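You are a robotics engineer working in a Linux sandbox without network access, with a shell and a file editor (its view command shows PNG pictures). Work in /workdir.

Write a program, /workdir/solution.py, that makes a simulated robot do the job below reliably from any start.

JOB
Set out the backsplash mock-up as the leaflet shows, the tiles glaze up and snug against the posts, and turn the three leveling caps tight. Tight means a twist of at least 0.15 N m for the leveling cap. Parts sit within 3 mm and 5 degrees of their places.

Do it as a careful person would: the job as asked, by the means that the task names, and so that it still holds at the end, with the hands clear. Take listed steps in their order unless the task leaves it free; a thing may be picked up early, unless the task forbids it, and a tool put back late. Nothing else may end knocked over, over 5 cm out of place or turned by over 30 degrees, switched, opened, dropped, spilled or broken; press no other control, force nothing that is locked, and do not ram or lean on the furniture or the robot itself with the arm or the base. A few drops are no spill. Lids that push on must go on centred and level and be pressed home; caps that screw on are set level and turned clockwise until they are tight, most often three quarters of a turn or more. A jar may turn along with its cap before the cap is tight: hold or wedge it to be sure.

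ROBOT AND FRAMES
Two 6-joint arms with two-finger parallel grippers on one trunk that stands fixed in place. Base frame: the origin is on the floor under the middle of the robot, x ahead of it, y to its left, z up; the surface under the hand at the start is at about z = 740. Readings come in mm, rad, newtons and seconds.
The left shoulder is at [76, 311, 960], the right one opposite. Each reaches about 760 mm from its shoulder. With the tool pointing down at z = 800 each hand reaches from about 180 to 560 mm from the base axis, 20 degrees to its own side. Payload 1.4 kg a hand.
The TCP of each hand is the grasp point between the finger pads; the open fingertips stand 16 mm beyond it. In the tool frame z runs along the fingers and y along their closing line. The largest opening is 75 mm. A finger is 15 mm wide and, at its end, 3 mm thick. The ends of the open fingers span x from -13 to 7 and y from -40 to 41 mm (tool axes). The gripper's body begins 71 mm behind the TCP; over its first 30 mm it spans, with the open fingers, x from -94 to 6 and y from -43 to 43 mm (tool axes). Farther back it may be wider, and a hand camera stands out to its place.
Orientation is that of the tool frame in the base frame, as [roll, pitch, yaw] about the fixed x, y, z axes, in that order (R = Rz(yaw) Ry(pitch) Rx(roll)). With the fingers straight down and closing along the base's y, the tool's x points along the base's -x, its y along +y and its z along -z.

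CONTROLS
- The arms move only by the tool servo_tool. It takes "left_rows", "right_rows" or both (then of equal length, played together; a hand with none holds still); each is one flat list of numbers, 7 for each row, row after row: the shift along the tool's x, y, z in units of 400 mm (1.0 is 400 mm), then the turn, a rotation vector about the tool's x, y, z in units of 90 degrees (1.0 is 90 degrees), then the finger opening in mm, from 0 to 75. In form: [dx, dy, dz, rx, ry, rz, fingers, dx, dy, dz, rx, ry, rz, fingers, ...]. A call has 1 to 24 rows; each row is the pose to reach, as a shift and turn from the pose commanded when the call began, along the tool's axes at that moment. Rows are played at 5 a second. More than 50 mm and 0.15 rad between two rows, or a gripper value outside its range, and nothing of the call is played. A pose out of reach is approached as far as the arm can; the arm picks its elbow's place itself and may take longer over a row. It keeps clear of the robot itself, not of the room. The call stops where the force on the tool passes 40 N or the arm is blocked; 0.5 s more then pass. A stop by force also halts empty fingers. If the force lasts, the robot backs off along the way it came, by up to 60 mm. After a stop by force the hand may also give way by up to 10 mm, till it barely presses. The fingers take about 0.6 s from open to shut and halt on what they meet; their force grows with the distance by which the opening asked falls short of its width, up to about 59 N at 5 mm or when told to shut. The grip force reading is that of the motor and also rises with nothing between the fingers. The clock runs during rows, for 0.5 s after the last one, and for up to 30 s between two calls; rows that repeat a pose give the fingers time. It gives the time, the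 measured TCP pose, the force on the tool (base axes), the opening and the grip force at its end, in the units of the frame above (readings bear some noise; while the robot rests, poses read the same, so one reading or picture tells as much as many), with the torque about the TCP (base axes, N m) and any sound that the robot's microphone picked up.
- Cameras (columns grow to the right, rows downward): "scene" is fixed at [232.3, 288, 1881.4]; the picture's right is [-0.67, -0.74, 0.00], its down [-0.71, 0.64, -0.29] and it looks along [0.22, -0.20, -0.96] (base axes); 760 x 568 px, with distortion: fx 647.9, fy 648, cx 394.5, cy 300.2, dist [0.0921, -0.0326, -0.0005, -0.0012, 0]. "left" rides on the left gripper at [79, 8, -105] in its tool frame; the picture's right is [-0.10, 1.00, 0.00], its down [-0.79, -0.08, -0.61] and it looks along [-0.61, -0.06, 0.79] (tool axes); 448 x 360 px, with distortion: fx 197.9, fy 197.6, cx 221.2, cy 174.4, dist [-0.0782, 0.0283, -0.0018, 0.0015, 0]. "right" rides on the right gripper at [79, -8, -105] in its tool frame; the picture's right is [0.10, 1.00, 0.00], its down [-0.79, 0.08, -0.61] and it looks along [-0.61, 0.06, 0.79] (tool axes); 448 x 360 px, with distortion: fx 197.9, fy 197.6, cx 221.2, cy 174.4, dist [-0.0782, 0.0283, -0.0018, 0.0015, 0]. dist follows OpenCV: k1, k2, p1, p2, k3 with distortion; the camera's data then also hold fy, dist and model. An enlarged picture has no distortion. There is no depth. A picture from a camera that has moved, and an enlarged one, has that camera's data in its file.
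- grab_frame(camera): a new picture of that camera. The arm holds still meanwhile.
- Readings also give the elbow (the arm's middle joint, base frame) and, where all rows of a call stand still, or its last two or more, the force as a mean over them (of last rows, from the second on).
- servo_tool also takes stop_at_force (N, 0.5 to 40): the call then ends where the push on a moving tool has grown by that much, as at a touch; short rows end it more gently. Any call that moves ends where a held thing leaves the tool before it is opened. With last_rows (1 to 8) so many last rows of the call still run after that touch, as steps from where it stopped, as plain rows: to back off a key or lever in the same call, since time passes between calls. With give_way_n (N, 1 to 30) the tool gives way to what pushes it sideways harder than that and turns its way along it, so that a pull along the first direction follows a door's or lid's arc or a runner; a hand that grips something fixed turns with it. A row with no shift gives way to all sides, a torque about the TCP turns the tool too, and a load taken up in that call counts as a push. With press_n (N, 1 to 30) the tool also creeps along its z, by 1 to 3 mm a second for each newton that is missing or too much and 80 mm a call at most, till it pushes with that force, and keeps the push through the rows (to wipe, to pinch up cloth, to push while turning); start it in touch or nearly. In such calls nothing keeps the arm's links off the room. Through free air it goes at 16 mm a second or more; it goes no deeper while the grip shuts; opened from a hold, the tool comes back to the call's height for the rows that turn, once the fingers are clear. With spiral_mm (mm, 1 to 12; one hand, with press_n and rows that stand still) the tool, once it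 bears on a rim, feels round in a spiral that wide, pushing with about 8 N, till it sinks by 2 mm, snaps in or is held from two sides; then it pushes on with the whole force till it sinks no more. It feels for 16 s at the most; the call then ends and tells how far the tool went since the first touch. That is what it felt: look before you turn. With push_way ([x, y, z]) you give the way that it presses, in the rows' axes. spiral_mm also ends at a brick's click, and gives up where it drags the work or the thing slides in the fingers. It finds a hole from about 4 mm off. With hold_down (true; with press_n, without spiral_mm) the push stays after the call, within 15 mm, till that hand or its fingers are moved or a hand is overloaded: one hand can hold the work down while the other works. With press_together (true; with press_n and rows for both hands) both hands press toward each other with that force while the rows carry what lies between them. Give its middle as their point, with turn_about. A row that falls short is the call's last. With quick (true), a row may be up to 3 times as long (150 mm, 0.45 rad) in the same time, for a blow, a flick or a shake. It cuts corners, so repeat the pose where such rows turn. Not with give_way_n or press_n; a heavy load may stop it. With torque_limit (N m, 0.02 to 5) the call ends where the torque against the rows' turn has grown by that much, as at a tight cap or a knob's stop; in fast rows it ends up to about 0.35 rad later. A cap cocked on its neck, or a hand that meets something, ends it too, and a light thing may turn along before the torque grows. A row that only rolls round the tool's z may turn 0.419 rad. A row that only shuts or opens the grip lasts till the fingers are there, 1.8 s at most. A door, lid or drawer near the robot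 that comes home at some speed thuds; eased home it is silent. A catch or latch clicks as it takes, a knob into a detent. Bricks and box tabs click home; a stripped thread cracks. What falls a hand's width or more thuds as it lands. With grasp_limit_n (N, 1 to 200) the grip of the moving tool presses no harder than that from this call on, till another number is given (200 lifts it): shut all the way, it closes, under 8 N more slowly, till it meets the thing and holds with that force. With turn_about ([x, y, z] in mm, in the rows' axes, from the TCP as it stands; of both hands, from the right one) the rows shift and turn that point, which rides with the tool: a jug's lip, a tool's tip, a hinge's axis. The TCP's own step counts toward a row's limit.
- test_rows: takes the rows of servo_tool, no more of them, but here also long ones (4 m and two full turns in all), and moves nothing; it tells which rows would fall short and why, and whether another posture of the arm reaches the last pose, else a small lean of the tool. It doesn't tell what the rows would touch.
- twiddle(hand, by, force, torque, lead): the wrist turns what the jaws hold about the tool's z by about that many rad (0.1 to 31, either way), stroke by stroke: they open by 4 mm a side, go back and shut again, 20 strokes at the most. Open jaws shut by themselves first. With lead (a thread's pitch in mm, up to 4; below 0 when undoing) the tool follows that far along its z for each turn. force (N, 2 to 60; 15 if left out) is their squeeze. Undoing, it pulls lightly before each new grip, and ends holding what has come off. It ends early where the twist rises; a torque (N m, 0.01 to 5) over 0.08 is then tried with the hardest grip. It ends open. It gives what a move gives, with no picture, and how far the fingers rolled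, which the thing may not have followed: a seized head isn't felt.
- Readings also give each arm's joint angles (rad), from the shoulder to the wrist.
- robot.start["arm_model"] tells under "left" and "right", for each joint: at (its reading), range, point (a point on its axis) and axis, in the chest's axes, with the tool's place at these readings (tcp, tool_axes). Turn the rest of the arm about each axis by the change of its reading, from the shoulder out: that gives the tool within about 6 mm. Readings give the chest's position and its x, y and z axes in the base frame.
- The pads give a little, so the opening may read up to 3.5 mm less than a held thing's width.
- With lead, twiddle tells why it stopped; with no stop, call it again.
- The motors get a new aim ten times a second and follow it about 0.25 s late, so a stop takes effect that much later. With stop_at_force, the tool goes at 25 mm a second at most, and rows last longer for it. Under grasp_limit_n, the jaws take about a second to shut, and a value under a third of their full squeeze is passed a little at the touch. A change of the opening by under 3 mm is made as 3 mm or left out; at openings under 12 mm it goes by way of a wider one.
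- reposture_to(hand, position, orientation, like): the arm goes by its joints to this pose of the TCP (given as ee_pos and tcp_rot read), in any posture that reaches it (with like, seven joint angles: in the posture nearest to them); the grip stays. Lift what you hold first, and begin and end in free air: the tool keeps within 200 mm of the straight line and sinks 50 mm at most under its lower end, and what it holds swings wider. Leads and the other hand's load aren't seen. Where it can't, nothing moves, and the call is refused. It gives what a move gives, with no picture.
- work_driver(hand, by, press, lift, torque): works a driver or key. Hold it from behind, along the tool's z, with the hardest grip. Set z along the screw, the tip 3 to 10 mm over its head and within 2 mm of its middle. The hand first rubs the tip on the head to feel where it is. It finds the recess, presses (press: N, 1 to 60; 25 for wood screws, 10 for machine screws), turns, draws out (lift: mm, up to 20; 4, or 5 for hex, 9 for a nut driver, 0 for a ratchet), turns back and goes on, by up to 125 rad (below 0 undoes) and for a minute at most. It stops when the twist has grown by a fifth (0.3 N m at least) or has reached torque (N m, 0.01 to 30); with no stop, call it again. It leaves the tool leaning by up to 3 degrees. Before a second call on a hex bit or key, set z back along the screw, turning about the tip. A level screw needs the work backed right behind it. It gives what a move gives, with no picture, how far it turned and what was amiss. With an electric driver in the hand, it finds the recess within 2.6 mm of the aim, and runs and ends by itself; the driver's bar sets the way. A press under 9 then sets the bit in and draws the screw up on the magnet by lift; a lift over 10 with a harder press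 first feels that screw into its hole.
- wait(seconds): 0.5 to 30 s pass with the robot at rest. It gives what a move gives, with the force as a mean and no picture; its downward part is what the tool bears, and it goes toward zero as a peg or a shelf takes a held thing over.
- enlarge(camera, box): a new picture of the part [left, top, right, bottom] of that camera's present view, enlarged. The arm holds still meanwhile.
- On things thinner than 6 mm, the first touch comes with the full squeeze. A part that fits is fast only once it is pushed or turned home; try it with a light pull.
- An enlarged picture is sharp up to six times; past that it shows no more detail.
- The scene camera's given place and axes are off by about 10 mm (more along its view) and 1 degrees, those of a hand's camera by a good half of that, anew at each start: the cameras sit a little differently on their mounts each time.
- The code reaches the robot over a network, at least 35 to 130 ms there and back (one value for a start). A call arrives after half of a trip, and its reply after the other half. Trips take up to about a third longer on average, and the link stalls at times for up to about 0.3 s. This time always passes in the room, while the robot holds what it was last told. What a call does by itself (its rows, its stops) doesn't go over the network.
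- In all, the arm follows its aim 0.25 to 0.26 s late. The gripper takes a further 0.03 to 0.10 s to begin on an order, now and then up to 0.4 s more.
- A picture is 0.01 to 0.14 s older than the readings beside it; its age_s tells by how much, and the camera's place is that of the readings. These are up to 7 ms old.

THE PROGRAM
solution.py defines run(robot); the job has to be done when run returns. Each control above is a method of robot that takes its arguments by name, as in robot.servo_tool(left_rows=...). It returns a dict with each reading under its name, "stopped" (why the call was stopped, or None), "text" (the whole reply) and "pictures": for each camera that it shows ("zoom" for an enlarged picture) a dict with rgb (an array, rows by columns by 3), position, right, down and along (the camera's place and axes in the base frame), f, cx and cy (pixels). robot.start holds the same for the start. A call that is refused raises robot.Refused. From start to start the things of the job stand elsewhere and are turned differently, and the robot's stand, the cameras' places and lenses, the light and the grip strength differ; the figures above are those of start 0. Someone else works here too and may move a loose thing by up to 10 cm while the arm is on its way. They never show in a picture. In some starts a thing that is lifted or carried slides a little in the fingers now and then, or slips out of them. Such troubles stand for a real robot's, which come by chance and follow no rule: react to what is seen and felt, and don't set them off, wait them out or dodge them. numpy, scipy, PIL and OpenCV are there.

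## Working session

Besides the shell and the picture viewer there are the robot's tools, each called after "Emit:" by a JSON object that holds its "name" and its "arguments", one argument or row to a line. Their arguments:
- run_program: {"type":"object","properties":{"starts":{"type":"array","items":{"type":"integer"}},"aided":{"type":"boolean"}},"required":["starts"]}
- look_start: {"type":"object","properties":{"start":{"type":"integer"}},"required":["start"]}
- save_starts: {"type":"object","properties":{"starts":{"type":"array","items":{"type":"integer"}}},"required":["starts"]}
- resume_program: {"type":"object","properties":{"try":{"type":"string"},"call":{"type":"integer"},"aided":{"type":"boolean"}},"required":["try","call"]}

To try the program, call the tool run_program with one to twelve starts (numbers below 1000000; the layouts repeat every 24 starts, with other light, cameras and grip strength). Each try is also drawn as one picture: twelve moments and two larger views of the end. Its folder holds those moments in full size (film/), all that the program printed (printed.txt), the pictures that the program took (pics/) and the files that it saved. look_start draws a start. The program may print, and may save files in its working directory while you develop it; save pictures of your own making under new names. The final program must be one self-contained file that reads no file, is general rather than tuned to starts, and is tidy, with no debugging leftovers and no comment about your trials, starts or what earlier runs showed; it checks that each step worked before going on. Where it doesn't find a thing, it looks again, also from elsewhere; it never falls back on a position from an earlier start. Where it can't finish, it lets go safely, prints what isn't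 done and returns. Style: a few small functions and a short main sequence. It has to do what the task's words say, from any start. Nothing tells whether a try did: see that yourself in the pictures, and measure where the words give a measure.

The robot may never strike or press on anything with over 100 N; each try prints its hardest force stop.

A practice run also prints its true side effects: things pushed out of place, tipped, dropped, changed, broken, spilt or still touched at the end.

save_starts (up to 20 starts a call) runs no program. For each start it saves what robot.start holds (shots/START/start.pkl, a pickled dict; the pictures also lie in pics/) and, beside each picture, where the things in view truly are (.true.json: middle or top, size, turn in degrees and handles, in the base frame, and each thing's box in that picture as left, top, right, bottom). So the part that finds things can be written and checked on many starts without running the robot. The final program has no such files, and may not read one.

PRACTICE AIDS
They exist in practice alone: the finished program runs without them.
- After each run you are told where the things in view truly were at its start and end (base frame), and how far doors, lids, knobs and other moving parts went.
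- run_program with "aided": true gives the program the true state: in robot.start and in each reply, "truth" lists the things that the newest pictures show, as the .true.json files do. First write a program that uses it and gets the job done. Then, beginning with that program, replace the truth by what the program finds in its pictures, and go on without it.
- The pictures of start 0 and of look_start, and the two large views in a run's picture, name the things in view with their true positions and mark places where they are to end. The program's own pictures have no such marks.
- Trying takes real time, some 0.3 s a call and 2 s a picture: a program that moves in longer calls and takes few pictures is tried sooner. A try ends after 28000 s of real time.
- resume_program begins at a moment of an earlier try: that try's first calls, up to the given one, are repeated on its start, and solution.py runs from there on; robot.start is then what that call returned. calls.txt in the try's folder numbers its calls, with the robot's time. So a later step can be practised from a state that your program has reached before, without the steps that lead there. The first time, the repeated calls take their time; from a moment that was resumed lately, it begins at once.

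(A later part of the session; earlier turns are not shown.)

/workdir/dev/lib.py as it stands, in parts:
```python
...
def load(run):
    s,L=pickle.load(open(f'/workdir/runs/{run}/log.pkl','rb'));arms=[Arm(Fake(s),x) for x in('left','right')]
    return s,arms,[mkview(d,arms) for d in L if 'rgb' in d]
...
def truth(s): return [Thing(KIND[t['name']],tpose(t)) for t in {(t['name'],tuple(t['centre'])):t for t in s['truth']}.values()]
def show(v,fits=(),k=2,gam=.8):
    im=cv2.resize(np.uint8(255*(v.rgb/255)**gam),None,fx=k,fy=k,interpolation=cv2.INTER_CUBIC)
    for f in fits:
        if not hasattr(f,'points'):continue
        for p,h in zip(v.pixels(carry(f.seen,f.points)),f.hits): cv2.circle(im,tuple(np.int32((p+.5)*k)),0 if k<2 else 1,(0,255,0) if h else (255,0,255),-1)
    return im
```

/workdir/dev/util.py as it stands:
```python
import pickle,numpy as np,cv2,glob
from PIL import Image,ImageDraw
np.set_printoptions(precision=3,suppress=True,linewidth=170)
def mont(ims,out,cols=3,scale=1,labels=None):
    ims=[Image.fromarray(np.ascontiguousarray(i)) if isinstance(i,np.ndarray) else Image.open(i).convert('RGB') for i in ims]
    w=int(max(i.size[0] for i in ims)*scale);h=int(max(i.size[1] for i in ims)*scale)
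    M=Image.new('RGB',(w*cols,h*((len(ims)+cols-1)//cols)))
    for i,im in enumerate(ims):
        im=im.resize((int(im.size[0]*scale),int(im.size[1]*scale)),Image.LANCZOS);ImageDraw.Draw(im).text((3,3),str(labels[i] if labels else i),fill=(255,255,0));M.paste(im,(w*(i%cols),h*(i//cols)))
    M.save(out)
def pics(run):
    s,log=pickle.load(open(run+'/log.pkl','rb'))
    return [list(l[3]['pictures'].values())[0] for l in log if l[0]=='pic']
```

```bash
cd /workdir/dev; cat src/10_geo.py src/20_shapes.py
```

```text
"""Sets out the backsplash mock-up: two rows of tiles, spacers, edge trim and three leveling caps.

Lengths are in mm, poses are 4x4 matrices.  The hand cameras find the parts by colour and measure
them by fitting their edges.  Every such fit also refines a model of each arm's errors, so that
moves can be planned in the true frame of the table.
"""
import cv2
import numpy as np
from numpy.linalg import inv, norm
from scipy.ndimage import gaussian_filter1d
from scipy.spatial import ConvexHull
from scipy.spatial.transform import Rotation

DEG = np.pi / 180
X, Y, Z = 0, 1, 2


class Trouble(Exception):
    """A step did not work out."""


# ---------------------------------------------------------------- poses (all work on stacks)

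def shift(x=0.0, y=0.0, z=0.0):
    place = np.stack(np.broadcast_arrays(x, y, z), -1)
    pose = np.tile(np.eye(4), place.shape[:-1] + (1, 1))
    pose[..., :3, 3] = place
    return pose


def turn(axis, angle):
    i, j = (axis + 1) % 3, (axis + 2) % 3
    pose = np.tile(np.eye(4), np.shape(angle) + (1, 1))
    pose[..., i, i] = pose[..., j, j] = np.cos(angle)
    pose[..., j, i], pose[..., i, j] = np.sin(angle), -np.sin(angle)
    return pose


def to_pose(step):
    """The pose of a shift and a rotation vector."""
    step = np.array(step, float)
    pose = shift(step[..., 0], step[..., 1], step[..., 2])
    pose[..., :3, :3] = Rotation.from_rotvec(step[..., 3:].reshape(-1, 3)).as_matrix().reshape(pose[..., :3, :3].shape)
    return pose


def to_step(pose):
    spin = Rotation.from_matrix(pose[..., :3, :3].reshape(-1, 3, 3)).as_rotvec()
    return np.concatenate([pose[..., :3, 3], spin.reshape(pose.shape[:-2] + (3,))], -1)


def carry(pose, points):
    """Points given in the frame `pose`, in the outer frame."""
    return np.asarray(points, float) @ np.swapaxes(pose[..., :3, :3], -1, -2) + pose[..., None, :3, 3]


def yaw_of(pose):
    return np.arctan2(pose[..., 1, 0], pose[..., 0, 0])


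def flat(pose, z):
    """The level pose at height z that is nearest to `pose`."""
    return shift(pose[..., 0, 3], pose[..., 1, 3], z) @ turn(Z, yaw_of(pose))


def between(start, end, count):
    """`count` poses along the straight way from start to end."""
    share = np.arange(1, count + 1)[:, None] / count
    return start @ to_pose(share * to_step(inv(start) @ end))


def grid(*axes):
    return [values.ravel() for values in np.meshgrid(*axes, indexing='ij')]


DOWN = turn(Y, np.pi)


# ---------------------------------------------------------------- shapes

class Solid:
    """A convex body with its faces and edges."""

    def __init__(self, corners):
        self.corners = np.array(corners, float)
        hull = ConvexHull(self.corners)
        self.faces = np.unique(hull.equations.round(6), axis=0)
        edges = []
        for i, (triangle, neighbours) in enumerate(zip(hull.simplices, hull.neighbors)):
            for k, j in enumerate(neighbours):
                normals = hull.equations[[i, j], :3]
                if i < j and normals[0] @ normals[1] < 0.9999:
                    edges.append(np.vstack([self.corners[np.delete(triangle, k)], normals]))
        self.edges = np.array(edges)

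    def depth(self, points):
        """How far inside the points lie; negative outside."""
        return -(points @ self.faces[:, :3].T + self.faces[:, 3]).max(-1)

    def hides(self, points, eye, margin):
        """Whether the solid, grown by the margin, is in the way from each point to the eye."""
        start = points @ self.faces[:, :3].T + self.faces[:, 3] - margin
        rate = (eye - points) @ self.faces[:, :3].T + 1e-9
        cross = -start / rate
        return np.where(rate < 0, cross, 0).max(1).clip(0) < np.where(rate > 0, cross, 1).min(1)


def box(x, y, z):
    return Solid(np.transpose(grid(x, y, z)))


def lathe(rings, x=0.0, y=0.0, sides=16):
    """A round body from (radius, height) pairs."""
    angles = np.arange(sides) * 2 * np.pi / sides
    return Solid([(x + r * np.cos(a), y + r * np.sin(a), z) for r, z in rings for a in angles])


TABLE, BOARD_TOP, TILE_THICK = 740.0, 764.0, 10.0
POSTS, PINS, PIN_Y = (-104.0, 0.0, 104.0), (-165.0, 165.0), -60.0
POST_HEIGHT, PIN_HEIGHT = 34.0, 10.0

# The board's origin is the middle of its top; that of a part is the middle of its underside.
SHAPES = {
    'board': [box((-185, 185), (-80, 80), (-12, 0))]
    + [box((x - 11, x + 11), (-1.8, 1.8), (0, 9)) for x in POSTS]
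    + [box((x - 1.8, x + 1.8), (1.8, 12), (0, 9)) for x in POSTS]
    + [lathe([(3.8, 12), (3.8, 32), (2.5, POST_HEIGHT)], x, sides=12) for x in POSTS]
    + [lathe([(3, 0), (3, 8.5), (1.8, PIN_HEIGHT)], x, PIN_Y, sides=12) for x in PINS],
    'teal tile': [box((-50, 50), (-25, 25), (0, TILE_THICK))],
    'cream tile': [box((-50, 50), (-25, 25), (0, TILE_THICK))],
    'half tile': [box((-24, 24), (-25, 25), (0, TILE_THICK))],
    'trim': [box((-174, 174), (-7, 7), (0, 11))],
    'spacer': [box((-8, 8), (-1.5, 1.5), (0, 9)), box((-10, 10), (-10, 10), (9, 11.5)),
               box((-9, 9), (-6, 6), (11.5, 25))],
    'cap': [lathe([(18, 0), (18, 4), (14, 11)]), lathe([(13.5, 11), (13.5, 33), (11.5, 35)])],
    'block': [box((-45, 45), (2.5, 22), (0, 15)), box((-45, 45), (-22, -2.5), (0, 15))],
}
PRINTED_LINES = np.array([[(-172, 0, 0), (172, 0, 0)], [(-172, 52, 0), (172, 52, 0)],
                          [(-154, -46, 0), (-154, 66, 0)], [(154, -46, 0), (154, 66, 0)]], float)

# A finger's cross-sections: tool z, tool x of the back edge, thickness.  Its front edge is at x = 7.
FINGER = np.array([(16, -5, 2.5), (-11, -33, 7.0), (-40, -64, 16.0), (-58, -105, 23.0), (-70, -105, 23.0)])
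FRONT, TIP = 7.0, 16.0
HAND_BODY = [box((-96, 7), (-48, 48), (-92, -66)), box((-95, -15), (-30, 30), (-150, -92))]
CAMERA_BODY = box((70, 103), (-22, 22), (-138, -105))


def finger_solids(opening):
    return [Solid([(x, side * (opening / 2 + y), z) for z, back, thick in FINGER[i:i + 2]
                   for x in (back, FRONT) for y in (0, thick)])
            for side in (-1, 1) for i in range(len(FINGER) - 1)]


def hand_points(opening):
    """Points on the outside of the hand, in the tool frame."""
    points = [solid.corners for solid in HAND_BODY + [CAMERA_BODY]]
    for z in (16, 12, 7, 1, -6, -14, -24, -34, -46, -58):
        back, thick = (np.interp(-z, -FINGER[:, 0], column) for column in FINGER[:, 1:].T)
        across = np.linspace(back, FRONT, int((FRONT - back) / (6 if z > -20 else 14)) + 2)
        sides = np.outer((-1, 1), opening / 2 + np.array([0, thick])).ravel()
        points.append(np.transpose(grid(across, sides, [z])))
    return np.vstack(points)


class Thing:
    """A thing on the table, where it was last seen."""

    def __init__(self, kind, pose):
        self.kind, self.solids, self.pose = kind, SHAPES[kind], pose
        self.corners = np.vstack([solid.corners for solid in self.solids])
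        self.reach = norm(self.corners, axis=1).max()
        self.target = None
        self.landmark = object()

    @property
    def place(self):
        return self.pose[:3, 3]

    def moved_to(self, pose):
        self.pose, self.landmark = pose, object()

    def gap(self, points):
        """The distance of each point from the thing, roughly, and at most 30 mm."""
        local = carry(inv(self.pose), points.reshape(-1, 3))
        gaps = np.full(len(local), 30.0)
        for solid in self.solids:
            near = np.all((local > solid.corners.min(0) - 30) & (local < solid.corners.max(0) + 30), 1)
            gaps[near] = np.minimum(gaps[near], -solid.depth(local[near]))
        return gaps.reshape(points.shape[:-1])
```

```bash
cd /workdir/dev; cat src/30_arm.py
```

```text
# ---------------------------------------------------------------- the arms

LINKS = [shift(), shift(x=20), shift(z=264), shift(245, 0, 60), shift(x=74), shift()]
AXES = (Z, Y, Y, Y, Z, X)
FLANGE = shift(166.2, 0, -44) @ turn(Y, 90 * DEG)
LOWEST = np.array([-2.4, -0.5, -1.15, -1.49, -1.49, -2.01])
HIGHEST = np.array([2.4, 1.9, 1.35, 1.49, 1.49, 2.01])
FRICTION = np.array([0.27, 0.85, 0.58, 0.47, 0.48, 0.48]) * DEG
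MASSES = [(1, 1.0, (0, 0, 132)), (2, 1.0, (122, 0, 30)), (3, 0.5, (74, 0, 0)), (5, 1.0, (56, 0, -4))]

# An arm's errors: joint offsets, sag per N m, backlash, the stand's pose and the camera's mount.
OFFSET, SAG, BACKLASH, STAND, MOUNT = (slice(i, i + 6) for i in range(0, 30, 6))
USUAL_ERRORS = np.concatenate([np.zeros(6), np.array([0, 0.05, 0.1, 0.5, 0.5, 0.3]) * DEG,
                               np.array([0.16, 0.03, 0, 0, 0.1, 0.055]) * DEG, np.zeros(12)])
ERROR_SPREAD = np.concatenate([np.array([2, 1, 1, 3, 2, 3]) * DEG, np.array([1e-3, 0.1, 0.15, 0.4, 0.4, 0.3]) * DEG,
                               np.array([0.06, 0.03, 0.03, 0.04, 0.06, 0.05]) * DEG,
                               [3, 3, 3, DEG, DEG, 0.01 * DEG], [7, 7, 7, 0.7 * DEG, 0.7 * DEG, 0.7 * DEG]])


def link_poses(q):
    poses = [np.eye(4)]
    for i, (link, axis) in enumerate(zip(LINKS, AXES)):
        poses.append(poses[-1] @ link @ turn(axis, q[..., i]))
    return poses[1:]


def gravity_torques(q):
    links = link_poses(q)
    torques = np.zeros(q.shape)
    for link, mass, centre in MASSES:
        for i in range(link + 1):
            lever = carry(links[link], [centre])[..., 0, :] - links[i][..., :3, 3]
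            torques[..., i] += (np.cross(lever, (0, 0, -9.81e-3 * mass)) * links[i][..., :3, AXES[i]]).sum(-1)
    return torques


def joints_for(pose):
    """Inverse kinematics in the arm's own frame; a pose out of reach gives a straight elbow."""
    wrist = pose @ inv(FLANGE)
    swing = np.arctan2(wrist[..., 1, 3], wrist[..., 0, 3])
    wrist = turn(Z, -swing) @ wrist
    pitch = np.arctan2(-wrist[..., 2, 0], wrist[..., 0, 0])
    out, up = wrist[..., 0, 3] - 20 - 74 * np.cos(pitch), wrist[..., 2, 3] + 74 * np.sin(pitch)
    upper, fore = 264, np.hypot(245, 60)
    bend = np.arccos(np.clip((out ** 2 + up ** 2 - upper ** 2 - fore ** 2) / (2 * upper * fore), -1, 1))
    shoulder = np.arctan2(out, up) - np.arctan2(fore * np.sin(bend), upper + fore * np.cos(bend))
    elbow = bend - np.arctan2(245, 60)
    return np.stack([swing, shoulder, elbow, pitch - shoulder - elbow, np.arcsin(wrist[..., 1, 0].clip(-1, 1)),
                     np.arctan2(-wrist[..., 1, 2], wrist[..., 1, 1])], -1)


def slack(q):
    """How far the joints are from their limits."""
    return np.minimum(q - LOWEST, HIGHEST - q).min(-1)


class Arm:
    """One arm: its readings, the model of its errors, and its moves."""

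    def __init__(self, robot, side):
        self.robot, self.side = robot, side
        self.outward = 1 if side == 'left' else -1
        self.base = shift(60, 300 * self.outward, 960)
        self.lens = turn(Z, 5.6 * DEG * self.outward) @ shift(79.6, 0, -105) @ turn(Z, 90 * DEG) @ turn(X, -37.75 * DEG)
        self.errors = USUAL_ERRORS.copy()
        self.sense = np.zeros(6)
        self.opening = 75.0
        self.held = self.grasp = None
        self.read(robot.start)
        self.aim = self.q

    def read(self, reply):
        pose = shift(*reply[self.side + '_ee_pos'])
        pose[:3, :3] = Rotation.from_euler('xyz', reply[self.side + '_tcp_rot']).as_matrix()
        self.q = joints_for(inv(self.base) @ pose)
        self.width = reply[self.side + '_width']
        self.reply = reply

    def true_pose(self, q, sense=0.0, errors=None):
        """Where the tool really is when the joints read q and last moved in the given sense."""
        errors = self.errors if errors is None else errors
        bent = q + errors[..., OFFSET] + errors[..., SAG] * gravity_torques(q) - errors[..., BACKLASH] * sense
        return self.base @ to_pose(errors[..., STAND]) @ link_poses(bent)[-1] @ FLANGE

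    @property
    def pose(self):
        return self.true_pose(self.q, self.sense)

    @property
    def camera(self):
        """The camera's true pose in the tool frame."""
        return self.lens @ to_pose(self.errors[MOUNT])

    def joints(self, pose, sense=0.0):
        """The readings at which the tool is truly at `pose`."""
        bent = joints_for(inv(self.base @ to_pose(self.errors[STAND])) @ pose)
        return bent - self.errors[OFFSET] - self.errors[SAG] * gravity_torques(bent) + self.errors[BACKLASH] * sense

    def play(self, aims, opening=None, **options):
        """Sends joint aims as rows; tells whether they were played to the end."""
        self.opening = self.opening if opening is None else opening
        aims = np.clip(aims, LOWEST - 0.03, HIGHEST + 0.03)
        for first in range(0, len(aims), 24):
            poses = link_poses(np.vstack([self.aim, aims[first:first + 24]]))[-1] @ FLANGE
            steps = to_step(inv(poses[0]) @ poses[1:]) / np.repeat([400, np.pi / 2], 3)
            rows = np.column_stack([steps, np.full(len(steps), self.opening)])
            self.read(self.robot.servo_tool(**{self.side + '_rows': rows.ravel().tolist()}, **options))
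            self.aim = aims[first:first + 24][-1]
            if self.reply['stopped'] or 'out of reach' in self.reply['text']:
                self.aim = self.q
                return False
        return True

    def follow(self, path, opening=None, pace=1.0, rest=True):
        """Moves through joint positions, leading each joint by its friction."""
        path = np.vstack([self.aim, path])
        poses = link_poses(path)[-1] @ FLANGE
        steps = to_step(inv(poses[:-1]) @ poses[1:])
        rows = np.maximum(norm(steps[:, :3], axis=1) / 34, norm(steps[:, 3:], axis=1) / 0.10) / pace
        time = np.append(0, np.cumsum(rows + 1e-9))
        ticks = np.linspace(0, time[-1], int(time[-1]) + 2)
        path = np.column_stack([np.interp(ticks, time, joint) for joint in path.T])
        senses = []
        for step in np.diff(path, axis=0):
            self.sense = np.clip(self.sense + step / (0.08 * DEG), -1, 1)
            senses.append(self.sense)
        aims = path[1:] + FRICTION * np.array(senses)
        return self.play(np.vstack([aims, aims[-1], aims[-1], path[-1]]) if rest else aims, opening)
```

```bash
cd /workdir/dev; cat src/40_vision.py src/45_moves.py
```

```text
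# ---------------------------------------------------------------- pictures and edge fitting

PICTURE = np.array([448, 360])


class View:
    """A picture from a hand camera, enlarged round a point if one is given."""

    def __init__(self, arm, point=None, zoom=1.0):
        self.arm, self.q, self.sense, self.width = arm, arm.q, arm.sense, arm.width
        half = PICTURE / zoom / 2
        middle = half
        if point is not None:
            x, y, z = carry(inv(self.pose), [point])[0]
            camera = arm.robot.start['pictures'][arm.side]
            middle = np.array([camera['cx'], camera['cy']]) + camera['f'] * np.array([x, y]) / max(z, 1)
        middle = np.clip(middle, half, PICTURE - half)
        crop = np.append(middle - half, middle + half).round().astype(int).tolist()
        picture = arm.robot.enlarge(camera=arm.side, box=crop)['pictures']['zoom']
        self.rgb = picture['rgb'].astype(np.float32)
        self.f, self.centre = picture['f'], np.array([picture['cx'], picture['cy']])

    @property
    def tool(self):
        return self.arm.true_pose(self.q, self.sense)

    @property
    def pose(self):
        return self.tool @ self.arm.camera

    def pixels(self, points):
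        """Where points given in the camera's frame show."""
        return self.centre + self.f * points[..., :2] / np.maximum(points[..., 2:], 1)

    def shows(self, points, others=(), margin=2.0):
        """Which points given in the camera's frame are in the picture with nothing in front."""
        pixels = self.pixels(points)
        seen = np.all((pixels > 3) & (pixels < PICTURE - 4), 1) & (points[:, 2] > 20)
        starts = points * (1 - 4 / norm(points, axis=1, keepdims=True))
        screens = [(self.arm.camera, finger_solids(self.width) + HAND_BODY, margin)] if margin else []
        screens += [(inv(thing.pose) @ self.pose, thing.solids, 1.0) for thing in others]
        for camera, solids, grown in screens:
            for solid in solids:
                seen[seen] = ~solid.hides(carry(camera, starts[seen]), camera[:3, 3], grown)
        return seen


def sample_lines(ends, spacing):
    """Points along lines, the direction at each, and the number of its line."""
    way = ends[:, 1] - ends[:, 0]
    counts = np.ceil(norm(way, axis=1) / spacing).astype(int)
    line = np.repeat(np.arange(len(ends)), counts)
    share = np.concatenate([(np.arange(count) + 0.5) / count for count in counts])
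    return ends[line, 0] + share[:, None] * way[line], way[line] / norm(way[line], axis=1, keepdims=True), line


def outline(solids, eye, spacing):
    """Points on the silhouette of solids, with directions that have the inside on their left."""
    found = []
    for solid in solids:
        facing = ((eye - solid.edges[:, :1]) * solid.edges[:, 2:]).sum(2) > 0
        rim = solid.edges[facing[:, 0] != facing[:, 1]]
        points, ways, _ = sample_lines(rim[:, :2], spacing)
        ways *= np.sign((np.cross(ways, points - eye) * (solid.corners.mean(0) - points)).sum(1))[:, None]
        free = np.ones(len(points), bool)
        for other in solids:
            if other is not solid:
                free &= ~other.hides(2 * points - eye, eye, 0.2)
        found.append(np.hstack([points, ways])[free])
    return np.hsplit(np.vstack(found), 2)


def trace_edges(view, image, points, ways, radius, thin):
    """Looks across each expected edge, or thin dark line, for the real one."""
    pixels = view.pixels(points)
    along = view.pixels(points + 0.2 * ways) - pixels
    along /= norm(along, axis=1, keepdims=True) + 1e-9
    inward = np.column_stack([along[:, 1], -along[:, 0]])
    step = max(0.25, radius / 16)
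    offsets = np.arange(-radius - 12 * step, radius + 12.5 * step, step)
    profile = 0
    for aside in (-1.5, 0, 1.5):
        spots = ((pixels + aside * along)[:, None] + offsets[:, None] * inward[:, None]).astype(np.float32)
        profile = profile + cv2.remap(image, spots, None, cv2.INTER_CUBIC, borderMode=cv2.BORDER_REPLICATE) / 3
    response = np.where(thin[:, None], 40 * gaussian_filter1d(profile, 3.5, order=2), 10 * gaussian_filter1d(profile, 3.5, order=1))
    peak = (response * np.exp(-0.5 * (offsets / radius) ** 2))[:, 12:-12].argmax(1) + 12
    rows = np.arange(len(peak))
    for _ in range(3):
        peak += np.sign(response[rows, peak + 1] - response[rows, peak - 1]).astype(int) * (
            np.maximum(response[rows, peak + 1], response[rows, peak - 1]) > response[rows, peak])
    before, strength, after = (response[rows, peak + k] for k in (-1, 0, 1))
    bend = np.minimum(before - 2 * strength + after, -1e-9)
    found = offsets[peak] + step * np.clip((before - after) / (2 * bend), -1, 1)
    return pixels + found[:, None] * inward, inward, strength


def pixel_rates(view, points, normals, pivot):
    """How fast points move along image normals when they shift and turn with `pivot`."""
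    pull = np.column_stack([normals, -(normals * points[:, :2]).sum(1) / points[:, 2]]) * view.f / points[:, 2:]
    return np.hstack([pull @ pivot[:3, :3], np.cross(points - pivot[:3, 3], pull) @ pivot[:3, :3]])


FOCUS = shift(z=130)


class Fit:
    """The pose in which a shape's outline matches a picture best.

    `spread` tells how far the guess may be off, as shifts and turns in the frame `pivot`.
    """

    def __init__(self, view, kind, guess, spread, pivot=None, others=(), search=6.0):
        self.view = view
        tint, solids = LOOKS[kind] if kind in LOOKS else (FINGER_TINT, fingertips(view.width))
        image = np.log(view.rgb + 10) @ np.float32(tint)
        camera = view.pose
        pivot = inv(camera) @ (flat(guess, guess[2, 3]) if pivot is None else pivot)
        lever = inv(pivot) @ inv(camera) @ guess
        step, self.seen, self.score = np.zeros(6), pivot @ lever, 0.0
        scale = view.f / max(abs(self.seen[2, 3] if kind != 'board' else norm(inv(self.seen)[2, 3]) * 1.2), 60)
        finest = max(1.5, 0.7 * scale)
        radii = [r for r in search * scale * 0.6 ** np.arange(8) if r > finest] + [finest, finest]
        for radius in radii:
            points, ways = outline(solids, inv(self.seen)[:3, 3], max(0.7, 3.5 / scale))
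            thin = np.zeros(len(points), bool)
            if kind == 'board' and radius < 7 * scale:
                marks = sample_lines(PRINTED_LINES, 3.5 / scale)
                points, ways = np.vstack([points, marks[0]]), np.vstack([ways, marks[1]])
                thin = np.append(thin, np.ones(len(marks[0]), bool))
            keep = view.shows(carry(self.seen, points), others, 0 if kind == 'fingers' else 2.0 + 0.3 * radius / scale)
            if keep.sum() < 12:
                return
            points, ways, thin = points[keep], ways[keep], thin[keep]
            goals, normals, strength = trace_edges(view, image, carry(self.seen, points), ways @ self.seen[:3, :3].T, radius, thin)
            trust = np.clip(strength / np.where(thin, 0.04, 0.12), 0, 1) ** 2 * np.where(thin | (kind != 'board'), 1, 0.3)
            for k in range(6):
                placed = carry(self.seen, points)
                miss = ((goals - view.pixels(placed)) * normals).sum(1)
                sigma = max(0.3 * finest, 0.5 * radius * 0.75 ** k)
                weight = trust / (1 + (miss / sigma) ** 2 / 2) ** 2 / sigma ** 2 / 4
                rates = pixel_rates(view, placed, normals, pivot @ shift(*step[:3]))
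                stiffness = np.diag(1 / np.square(spread))
                step += np.linalg.solve(rates.T * weight @ rates + stiffness, rates.T @ (weight * miss) - stiffness @ step)
                self.seen = pivot @ to_pose(step) @ lever
        rates = pixel_rates(view, placed, normals, FOCUS)
        self.information = rates.T * weight @ rates
        self.hits = (np.abs(miss) < finest) & (strength > np.where(thin, 0.015, 0.05))
        side = np.round(np.arctan2(ways[:, 1], ways[:, 0]) / (90 * DEG)) % 4 + 4 * thin
        self.score = float(np.mean([self.hits[side == k].mean() for k in range(8) if (side == k).sum() > 4]))
        self.points, self.goals, self.miss, self.strength, self.thin = points, goals, miss, strength, thin

    @property
    def pose(self):
        return self.view.pose @ self.seen


def best_fit(view, kind, guesses, *args, **options):
    """Tries the guesses in turn until one gives a clear match."""
    fits = []
    for guess in guesses:
        fits.append(Fit(view, kind, guess, *args, **options))
        if fits[-1].score > 0.92:
            break
    return max(fits, key=lambda fit: fit.score)


def around(pose, pitch, rings):
    """Guesses on a level grid round a pose, the nearest first."""
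    x, y = grid(*[pitch * np.arange(-rings, rings + 1)] * 2)
    order = np.argsort(np.hypot(x, y))
    return shift(x[order], y[order]) @ pose


def face(x, y, z):
    return box((-x, x), (-y, y), (z - 0.05, z))


def fingertips(opening):
    return finger_solids(opening)[::len(FINGER) - 1]


# How each thing stands out: a mix of log red, green and blue that is high inside, and its outline.
FINGER_TINT = (-1.5, 0, 0.5)
LOOKS = {
    'board': ((0, 0.3, 0.7), [face(185, 80, 0)]),
    'teal tile': ((-1, 0.5, 0.5), SHAPES['teal tile']),
    'cream tile': ((0.5, 0.5, 0), [face(49.6, 24.6, 9.8)]),
    'half tile': ((0.5, 0.5, 0), [face(23.6, 24.6, 9.8)]),
    'trim': ((0, 0.3, 0.7), [face(174, 7, 11)]),
    'spacer': ((0, 1, -1), SHAPES['spacer']),
    'cap': ((1, -1, 0), SHAPES['cap']),
}


# ---------------------------------------------------------------- calibration

class Calibration:
    """Fits the errors of both arms to all sightings of things that lay still."""

    def __init__(self, arms):
        self.arms, self.sightings, self.landmarks = arms, [], {}

    def add(self, fit, landmark, height=None, depth_doubt=0.4):
        doubt = np.diag(np.square([0.4, 0.4, depth_doubt, 0.003, 0.003, 0.003]))
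        doubt *= 0.05 if landmark is None else 1
        weight = np.linalg.cholesky(inv(inv(fit.information + 1e-4 * np.eye(6)) + doubt)).T
        view = fit.view
        self.sightings.append((view.arm, landmark, view.q, view.sense, fit.seen, weight))
        if landmark is not None:
            self.landmarks.setdefault(landmark, flat(fit.pose, height))

    def misfit(self, arm, sightings, nudge):
        """The weighted misfit of an arm's sightings, with its errors and the landmarks nudged."""
        _, landmarks, q, sense, seen, weight = (np.array(column) for column in zip(*sightings))
        errors = arm.errors + nudge[:, None, :-3]
        places = np.array([self.landmarks.get(landmark, np.eye(4)) for landmark in landmarks])
        places = places @ (shift(nudge[:, -3], nudge[:, -2]) @ turn(Z, nudge[:, -1]))[:, None]
        places = inv(arm.true_pose(q, sense, errors)) @ places
        places[:, np.equal(landmarks, None)] = np.eye(4)
        off = inv(arm.lens @ to_pose(errors[..., MOUNT]) @ FOCUS) @ places @ inv(seen) @ FOCUS
        return np.einsum('nij,pnj->pni', weight, to_step(off))

    def solve(self, rounds=2):
        count = len(USUAL_ERRORS)
        first = {landmark: 2 * count + 3 * i for i, landmark in enumerate(self.landmarks)}
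        nudge = np.vstack([np.zeros(count + 3), 1e-5 * np.eye(count + 3)])
        for _ in range(rounds):
            stiffness = np.concatenate([ERROR_SPREAD, ERROR_SPREAD, np.full(3 * len(first), 100)]) ** -2.0
            normal = np.diag(stiffness)
            push = stiffness * np.concatenate([USUAL_ERRORS - arm.errors for arm in self.arms] + [np.zeros(3 * len(first))])
            for number, arm in enumerate(self.arms):
                sightings = [sighting for sighting in self.sightings if sighting[0] is arm]
                misfit = self.misfit(arm, sightings, nudge) if sightings else None
                for i, (_, landmark, *_) in enumerate(sightings):
                    free = np.arange(count) + number * count
                    free = free if landmark is None else np.append(free, first[landmark] + np.arange(3))
                    miss, rates = misfit[0, i], (misfit[1:len(free) + 1, i] - misfit[0, i]) / 1e-5
                    weight = 1 / (1 + miss @ miss / 25)
                    normal[np.ix_(free, free)] += weight * rates @ rates.T
                    push[free] -= weight * rates @ miss
            change = np.linalg.solve(normal, push)
            for number, arm in enumerate(self.arms):
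                arm.errors = arm.errors + change[number * count:(number + 1) * count]
            for landmark, i in first.items():
                self.landmarks[landmark] = self.landmarks[landmark] @ shift(*change[i:i + 2]) @ turn(Z, change[i + 2])


# ---------------------------------------------------------------- moving about

CLEAR_HEIGHT, CLEAR_OF_LEAFLET = 812.0, 715.0
PARKED = np.array([0.9, -0.2, 0.23, 1.3, 0, 0])
SWEET_RAY = np.array([0, -0.34, 0.94])


def outer_points(arm):
    """Points of the hand and of what it holds, in the tool frame."""
    points = hand_points(arm.opening)
    return points if arm.held is None else np.vstack([points, carry(arm.grasp, arm.held.corners)])


def straight(arm, start, end):
    """The joint positions along a straight way of the tool."""
    return arm.joints(between(start, end, int(norm(end[:3, 3] - start[:3, 3]) / 10) + 3))


def travel(arm, q, opening=None):
    """Rises clear of everything, swings over and comes down at the joint position q."""
    points = outer_points(arm)
    poses = arm.true_pose(np.linspace(arm.q, q, 20))
    placed = carry(poses, points)
    rise = np.maximum(CLEAR_HEIGHT - placed[..., 2].min(1), 0)
    back = np.maximum(placed[..., 0].max(1) - max(CLEAR_OF_LEAFLET, placed[[0, -1], :, 0].max()), 0)
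    over = shift(-back, 0, rise) @ poses
    path = np.vstack([straight(arm, poses[0], over[0]), arm.joints(over), straight(arm, over[-1], poses[-1])])
    return arm.follow(np.clip(path, LOWEST, HIGHEST), opening)


def park(arm):
    travel(arm, PARKED * (arm.outward, 1, 1, 1, 1, 1))


def viewpoints(arm, point, lean, roll, spin, distance):
    """Joint positions from which the camera has the point just above the fingertips, and which of them will do."""
    away = np.asarray(point) - arm.base[:3, 3]
    tool = turn(Z, np.arctan2(away[1], away[0])) @ turn(Y, -lean * DEG) @ turn(X, roll * DEG) @ turn(Z, spin * DEG) @ DOWN
    tool[..., :3, 3] = point - carry(tool @ arm.camera, [SWEET_RAY * distance])[..., 0, :]
    q = arm.joints(tool)
    placed = carry(tool, outer_points(arm))
    return q, (slack(q) > 0) & (placed[..., 2].min(-1) > CLEAR_HEIGHT - 6) & (placed[..., 0].max(-1) < CLEAR_OF_LEAFLET)
```

```bash
cd /workdir/dev; cat build.py lib.py log.py p1.py t2.py
```

```text
import sys,glob
src=''.join(open(f).read() for f in sorted(glob.glob('/workdir/dev/src/*.py')))
for f in sys.argv[1:]: src+='\n\n'+open('/workdir/dev/'+f).read()
open('/workdir/solution.py','w').write(src.rstrip()+'\n')
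import glob,pickle,json,sys
from util import mont
for _f in sorted(glob.glob('/workdir/dev/src/*.py')): exec(compile(open(_f).read(),_f,'exec'))
np.set_printoptions(precision=2,suppress=True,linewidth=190)
class Fake:
    def __init__(s,start): s.start=start
def mkview(d,arms):
    v=View.__new__(View);v.arm=arms[d['side']!='left'];v.q=d['q'];v.sense=d['sense'];v.width=d['width'];v.rgb=d['rgb'].astype(np.float32);v.f=d['f'];v.centre=d['centre'];v.tag=d['tag'];v.d=d;return v
def load(run):
    s,L=pickle.load(open(f'/workdir/runs/{run}/log.pkl','rb'));arms=[Arm(Fake(s),x) for x in('left','right')]
    return s,arms,[mkview(d,arms) for d in L if 'rgb' in d]
KIND={'tile mock-up board':'board','cream half tile':'half tile','teal subway tile':'teal tile','cream subway tile':'cream tile','joint spacer':'spacer','edge trim':'trim','leveling cap':'cap'}
def tpose(t): return shift(*t['centre'][:2],764 if 'board' in t['name'] else 740)@turn(Z,t['yaw']*DEG)
def truth(s): return [Thing(KIND[t['name']],tpose(t)) for t in {(t['name'],tuple(t['centre'])):t for t in s['truth']}.values()]
def show(v,fits=(),k=2,gam=.8):
    im=cv2.resize(np.uint8(255*(v.rgb/255)**gam),None,fx=k,fy=k,interpolation=cv2.INTER_CUBIC)
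    for f in fits:
        if not hasattr(f,'points'):continue
        for p,h in zip(v.pixels(carry(f.seen,f.points)),f.hits): cv2.circle(im,tuple(np.int32((p+.5)*k)),0 if k<2 else 1,(0,255,0) if h else (255,0,255),-1)
    return im
import pickle
LOG=[]
def snap(arm,tag,point=None,zoom=1):
    v=View(arm,point,zoom);LOG.append(dict(tag=tag,side=arm.side,q=v.q,sense=v.sense,width=v.width,rgb=v.rgb.astype(np.uint8),f=v.f,centre=v.centre,aim=arm.aim,reply={k:x for k,x in arm.reply.items() if k.startswith(arm.side) or k=='time'}));return v
np.set_printoptions(precision=2,suppress=True,linewidth=190)
import pickle
LOG=[]
def snap(arm,tag,point=None,zoom=1):
    v=View(arm,point,zoom);LOG.append(dict(tag=tag,side=arm.side,q=v.q,sense=v.sense,width=v.width,rgb=v.rgb.astype(np.uint8),f=v.f,centre=v.centre,aim=arm.aim,reply={k:x for k,x in arm.reply.items() if k.startswith(arm.side) or k=='time'}))
def run(robot):
    arms=[Arm(robot,s) for s in('left','right')]
    T={(t['name'],tuple(t['centre'])):t for t in robot.start['truth']};T=list(T.values())
    b=[t for t in T if 'board' in t['name']][0];B=shift(*b['centre'][:2],764)@turn(Z,b['yaw']*DEG)
    for arm in arms: park(arm)
    for arm in arms:
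        o=arm.outward
        for az in(42,21,0,-21,-42):
            p=arm.base[:3,3]*(1,1,0)+(440*np.cos(az*DEG),440*np.sin(az*DEG)*o,740)
            q,ok=viewpoints(arm,p,np.arange(0,40,5.),15*o,-90*o,330);travel(arm,q[ok.argmax()]);snap(arm,('survey',az,ok.argmax(),ok.any()))
        x0=np.clip(carry(inv(B),[arm.base[:3,3]])[0,0],-60,60)
        for i,(lean,roll,spin,d,dx) in enumerate([(5,0,0,260,0),(35,0,0,230,50),(-10,0,0,190,-50),(30,0,60,220,0),(0,0,95,190,50),(10,-25,80,200,-50),(15,-25,0,210,0),(15,25,0,210,50),(10,25,-80,200,-50),(0,0,-95,190,0),(30,0,-60,220,50)]):
            p=carry(B,[(x0+dx,0,0)])[0]
            q,ok=viewpoints(arm,p,lean+np.arange(0,60,4.),roll,spin,d)
            if ok.any():
                travel(arm,q[ok.argmax()]);snap(arm,('cal',i,ok.argmax()))
        q,ok=viewpoints(arm,carry(B,[(x0,-40,0)])[0],np.arange(0,60,4.),0,0,170);travel(arm,q[ok.argmax()])
        for w in(40,14,75):
            arm.play([arm.aim]*4,w);snap(arm,('fingers',w),carry(arm.pose,[(0,0,0)])[0],2.5)
        for t in T:
            if 'board' in t['name']:continue
            p=np.array(t['centre'],float);d=[norm(p[:2]-a.base[:2,3]) for a in arms]
            if arms[int(np.argmin(d))] is not arm:continue
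            for spin in(0,70*o):
                q,ok=viewpoints(arm,p,np.arange(0,60,4.),0,spin,200)
                if ok.any():
                    travel(arm,q[ok.argmax()]);snap(arm,('part',t,1));snap(arm,('part',t,2),p,4 if t['size'][0]<40 else 2)
        park(arm)
    print(len(LOG),arm.reply['time'])
    pickle.dump((robot.start,LOG),open('log.pkl','wb'))
from lib import *
import time
def calib(run,verbose=True):
    s,arms,V=load(run);B=truth(s)[0];cal=Calibration(arms);B.pose=B.pose@shift(5,-4)@turn(Z,.02)
    t0=time.time();F=[]
    for v in V:
        if v.tag[0]!='cal':continue
        f=best_fit(v,'board',around(B.pose,20,2),[20,20,15,.06,.06,.06],pivot=v.tool,search=15);F.append(f)
        if f.score>.85: cal.add(f,B.landmark,764);cal.solve();B.pose=cal.landmarks[B.landmark]
    if verbose:
      print(run,round(time.time()-t0,1),np.array([f.score for f in F]),B.place-truth(s)[0].place)
      for a in arms:
        e=a.errors;R=np.array([to_step(inv(f.view.pose@FOCUS)@B.pose@inv(f.seen)@FOCUS) for f in F if f.view.arm is a and f.score>.85])
        print('  off',e[OFFSET]/DEG,'st',e[STAND][:3],e[STAND][3:5]/DEG,'cam',e[MOUNT][:3],e[MOUNT][3:]/DEG,'res',R[:,:3].std(0),R[:,3:].std(0)/DEG)
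    return s,arms,V,cal,B,F
if __name__=='__main__':
  out={}
  for k in (0,3,4,5,9,10):
    s,arms,V,cal,B,F=calib(f'009_start{k}');out[k]=([a.errors for a in arms],B.pose)
  pickle.dump(out,open('cal009.pkl','wb'))
```

View /workdir/start0/pics/000_scene.png

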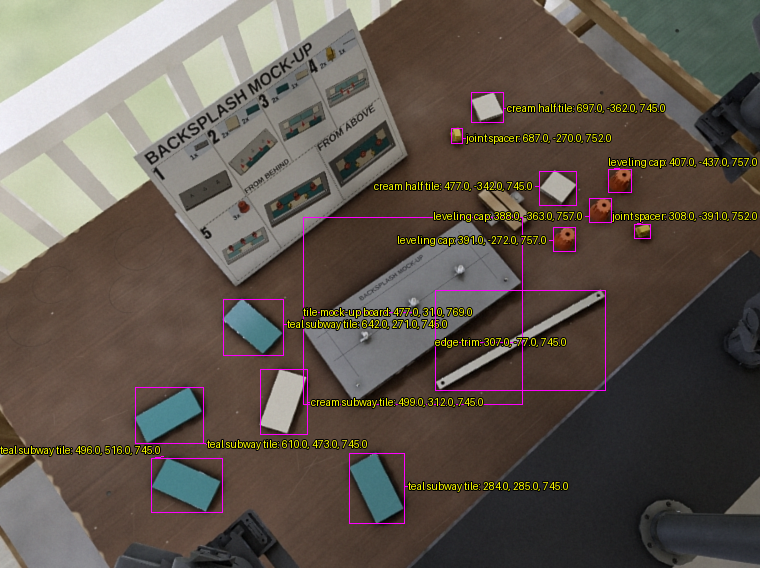

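```bash
cd /workdir/dev; cat util.py | head -60; ls /workdir/shots /workdir/shots/0 /workdir/shots/0/pics /workdir/runs; python3 -c "
from lib import *
s,arms,V=load('009_start0')
for t in s['truth']: print(t)
print([v.tag[:2] if v.tag[0]!='part' else (v.tag[1]['name'],v.tag[2]) for v in V])
"
```

```text
import pickle,numpy as np,cv2,glob
from PIL import Image,ImageDraw
np.set_printoptions(precision=3,suppress=True,linewidth=170)
def mont(ims,out,cols=3,scale=1,labels=None):
    ims=[Image.fromarray(np.ascontiguousarray(i)) if isinstance(i,np.ndarray) else Image.open(i).convert('RGB') for i in ims]
    w=int(max(i.size[0] for i in ims)*scale);h=int(max(i.size[1] for i in ims)*scale)
    M=Image.new('RGB',(w*cols,h*((len(ims)+cols-1)//cols)))
    for i,im in enumerate(ims):
        im=im.resize((int(im.size[0]*scale),int(im.size[1]*scale)),Image.LANCZOS);ImageDraw.Draw(im).text((3,3),str(labels[i] if labels else i),fill=(255,255,0));M.paste(im,(w*(i%cols),h*(i//cols)))
    M.save(out)
def pics(run):
    s,log=pickle.load(open(run+'/log.pkl','rb'))
    return [list(l[3]['pictures'].values())[0] for l in log if l[0]=='pic']
/workdir/runs:
002_start0
004_start0
005_start0
005_start10
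005_start3
006_start0
006_start25
007_start0
008_start26
009_start0
009_start10
009_start3
009_start4
009_start5
009_start9
010_start9
011_start0
011_start9

/workdir/shots:
0
1
10
11
2
24
25
26
27
28
29
3
30
31
32
33
34
35
4
5
6
7
8
9

/workdir/shots/0:
pics
start.pkl

/workdir/shots/0/pics:
000_left.json
000_left.png
000_left.true.json
000_right.json
000_right.png
000_right.true.json
000_scene.json
000_scene.png
000_scene.true.json
{'name': 'tile mock-up board', 'centre': [477.0, 31.0, 769.0], 'size': [370.0, 160.0, 58.0], 'yaw': -95.0, 'tilt': 0, 'foot_top_z': [740.0, 798.0]}
{'name': 'cream half tile', 'centre': [697.0, -362.0, 745.0], 'size': [48.0, 50.0, 10.0], 'yaw': -111.0, 'tilt': 0, 'foot_top_z': [740.0, 750.0]}
{'name': 'teal subway tile', 'centre': [284.0, 285.0, 745.0], 'size': [100.0, 50.0, 10.0], 'yaw': -13.0, 'tilt': 0, 'foot_top_z': [740.0, 750.0]}
{'name': 'teal subway tile', 'centre': [610.0, 473.0, 745.0], 'size': [100.0, 50.0, 10.0], 'yaw': -100.0, 'tilt': 0, 'foot_top_z': [740.0, 750.0]}
{'name': 'cream half tile', 'centre': [477.0, -342.0, 745.0], 'size': [48.0, 50.0, 10.0], 'yaw': -80.0, 'tilt': 0, 'foot_top_z': [740.0, 750.0]}
{'name': 'teal subway tile', 'centre': [642.0, 271.0, 745.0], 'size': [100.0, 50.0, 10.0], 'yaw': 9.0, 'tilt': 0, 'foot_top_z': [740.0, 750.0]}
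{'name': 'cream subway tile', 'centre': [499.0, 312.0, 745.0], 'size': [100.0, 50.0, 10.0], 'yaw': -57.0, 'tilt': 0, 'foot_top_z': [740.0, 750.0]}
{'name': 'teal subway tile', 'centre': [496.0, 516.0, 745.0], 'size': [100.0, 50.0, 10.0], 'yaw': -154.0, 'tilt': 0, 'foot_top_z': [740.0, 750.0]}
{'name': 'joint spacer', 'centre': [687.0, -270.0, 752.0], 'size': [20.0, 20.0, 25.0], 'yaw': -119.0, 'tilt': 0, 'foot_top_z': [740.0, 765.0]}
{'name': 'joint spacer', 'centre': [308.0, -391.0, 752.0], 'size': [20.0, 20.0, 25.0], 'yaw': 157.0, 'tilt': 0, 'foot_top_z': [740.0, 765.0]}
{'name': 'edge trim', 'centre': [307.0, -77.0, 745.0], 'size': [348.0, 14.0, 11.0], 'yaw': -102.0, 'tilt': 0, 'foot_top_z': [740.0, 751.0]}
{'name': 'leveling cap', 'centre': [391.0, -272.0, 757.0], 'size': [36.0, 36.0, 35.0], 'yaw': 101.0, 'tilt': 0, 'foot_top_z': [740.0, 775.0]}
{'name': 'leveling cap', 'centre': [388.0, -363.0, 757.0], 'size': [36.0, 36.0, 35.0], 'yaw': 162.0, 'tilt': 0, 'foot_top_z': [740.0, 775.0]}
{'name': 'leveling cap', 'centre': [407.0, -437.0, 757.0], 'size': [36.0, 36.0, 35.0], 'yaw': -70.0, 'tilt': 0, 'foot_top_z': [740.0, 775.0]}
[('survey', 42), ('survey', 21), ('survey', 0), ('survey', -21), ('survey', -42), ('cal', 0), ('cal', 1), ('cal', 2), ('cal', 3), ('cal', 4), ('cal', 5), ('cal', 6), ('cal', 7), ('cal', 8), ('cal', 9), ('cal', 10), ('fingers', 40), ('fingers', 14), ('fingers', 75), ('teal subway tile', 1), ('teal subway tile', 2), ('teal subway tile', 1), ('teal subway tile', 2), ('teal subway tile', 1), ('teal subway tile', 2), ('teal subway tile', 1), ('teal subway tile', 2), ('cream subway tile', 1), ('cream subway tile', 2), ('cream subway tile', 1), ('cream subway tile', 2), ('teal subway tile', 1), ('teal subway tile', 2), ('teal subway tile', 1), ('teal subway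 tile', 2), ('survey', 42), ('survey', 21), ('survey', 0), ('survey', -21), ('survey', -42), ('cal', 0), ('cal', 1), ('cal', 2), ('cal', 3), ('cal', 4), ('cal', 5), ('cal', 6), ('cal', 7), ('cal', 8), ('cal', 9), ('cal', 10), ('fingers', 40), ('fingers', 14), ('fingers', 75), ('cream half tile', 1), ('cream half tile', 2), ('cream half tile', 1), ('cream half tile', 2), ('joint spacer', 1), ('joint spacer', 2), ('joint spacer', 1), ('joint spacer', 2), ('joint spacer', 1), ('joint spacer', 2), ('edge trim', 1), ('edge trim', 2), ('edge trim', 1), ('edge trim', 2), ('leveling cap', 1), ('leveling cap', 2), ('leveling cap', 1), ('leveling cap', 2), ('leveling cap', 1), ('leveling cap', 2), ('leveling cap', 1), ('leveling cap', 2), ('leveling cap', 1), ('leveling cap', 2), ('leveling cap', 1), ('leveling cap', 2)]
```

```bash
cd /workdir/dev; cat > t9.py <<'E'
from lib import *
C=pickle.load(open('cal009.pkl','rb'))
def get(k):
    s,arms,V=load(f'009_start{k}')
    for a,e in zip(arms,C[k][0]): a.errors=e
    B=truth(s)[0];G=C[k][1]@inv(B.pose)
    return s,arms,V,G,C[k][1]
if __name__=='__main__':
    ims=[];lab=[]
    for k in (0,3,4,5,9,10):
        s,arms,V,G,B=get(k)
        for v in V:
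            if v.tag[0]=='part' and v.tag[2]==2 and v.tag[1]['name']==sys.argv[1]:
                ims.append(show(v,k=1));lab.append(f"{k} {v.tag[1]['yaw']} {v.tag[1]['tilt']}")
    print(len(ims));mont(ims[:int(sys.argv[2])],'/tmp/m.png',4,1,lab)
E
python3 t9.py 'joint spacer' 16
```

```text
21
```

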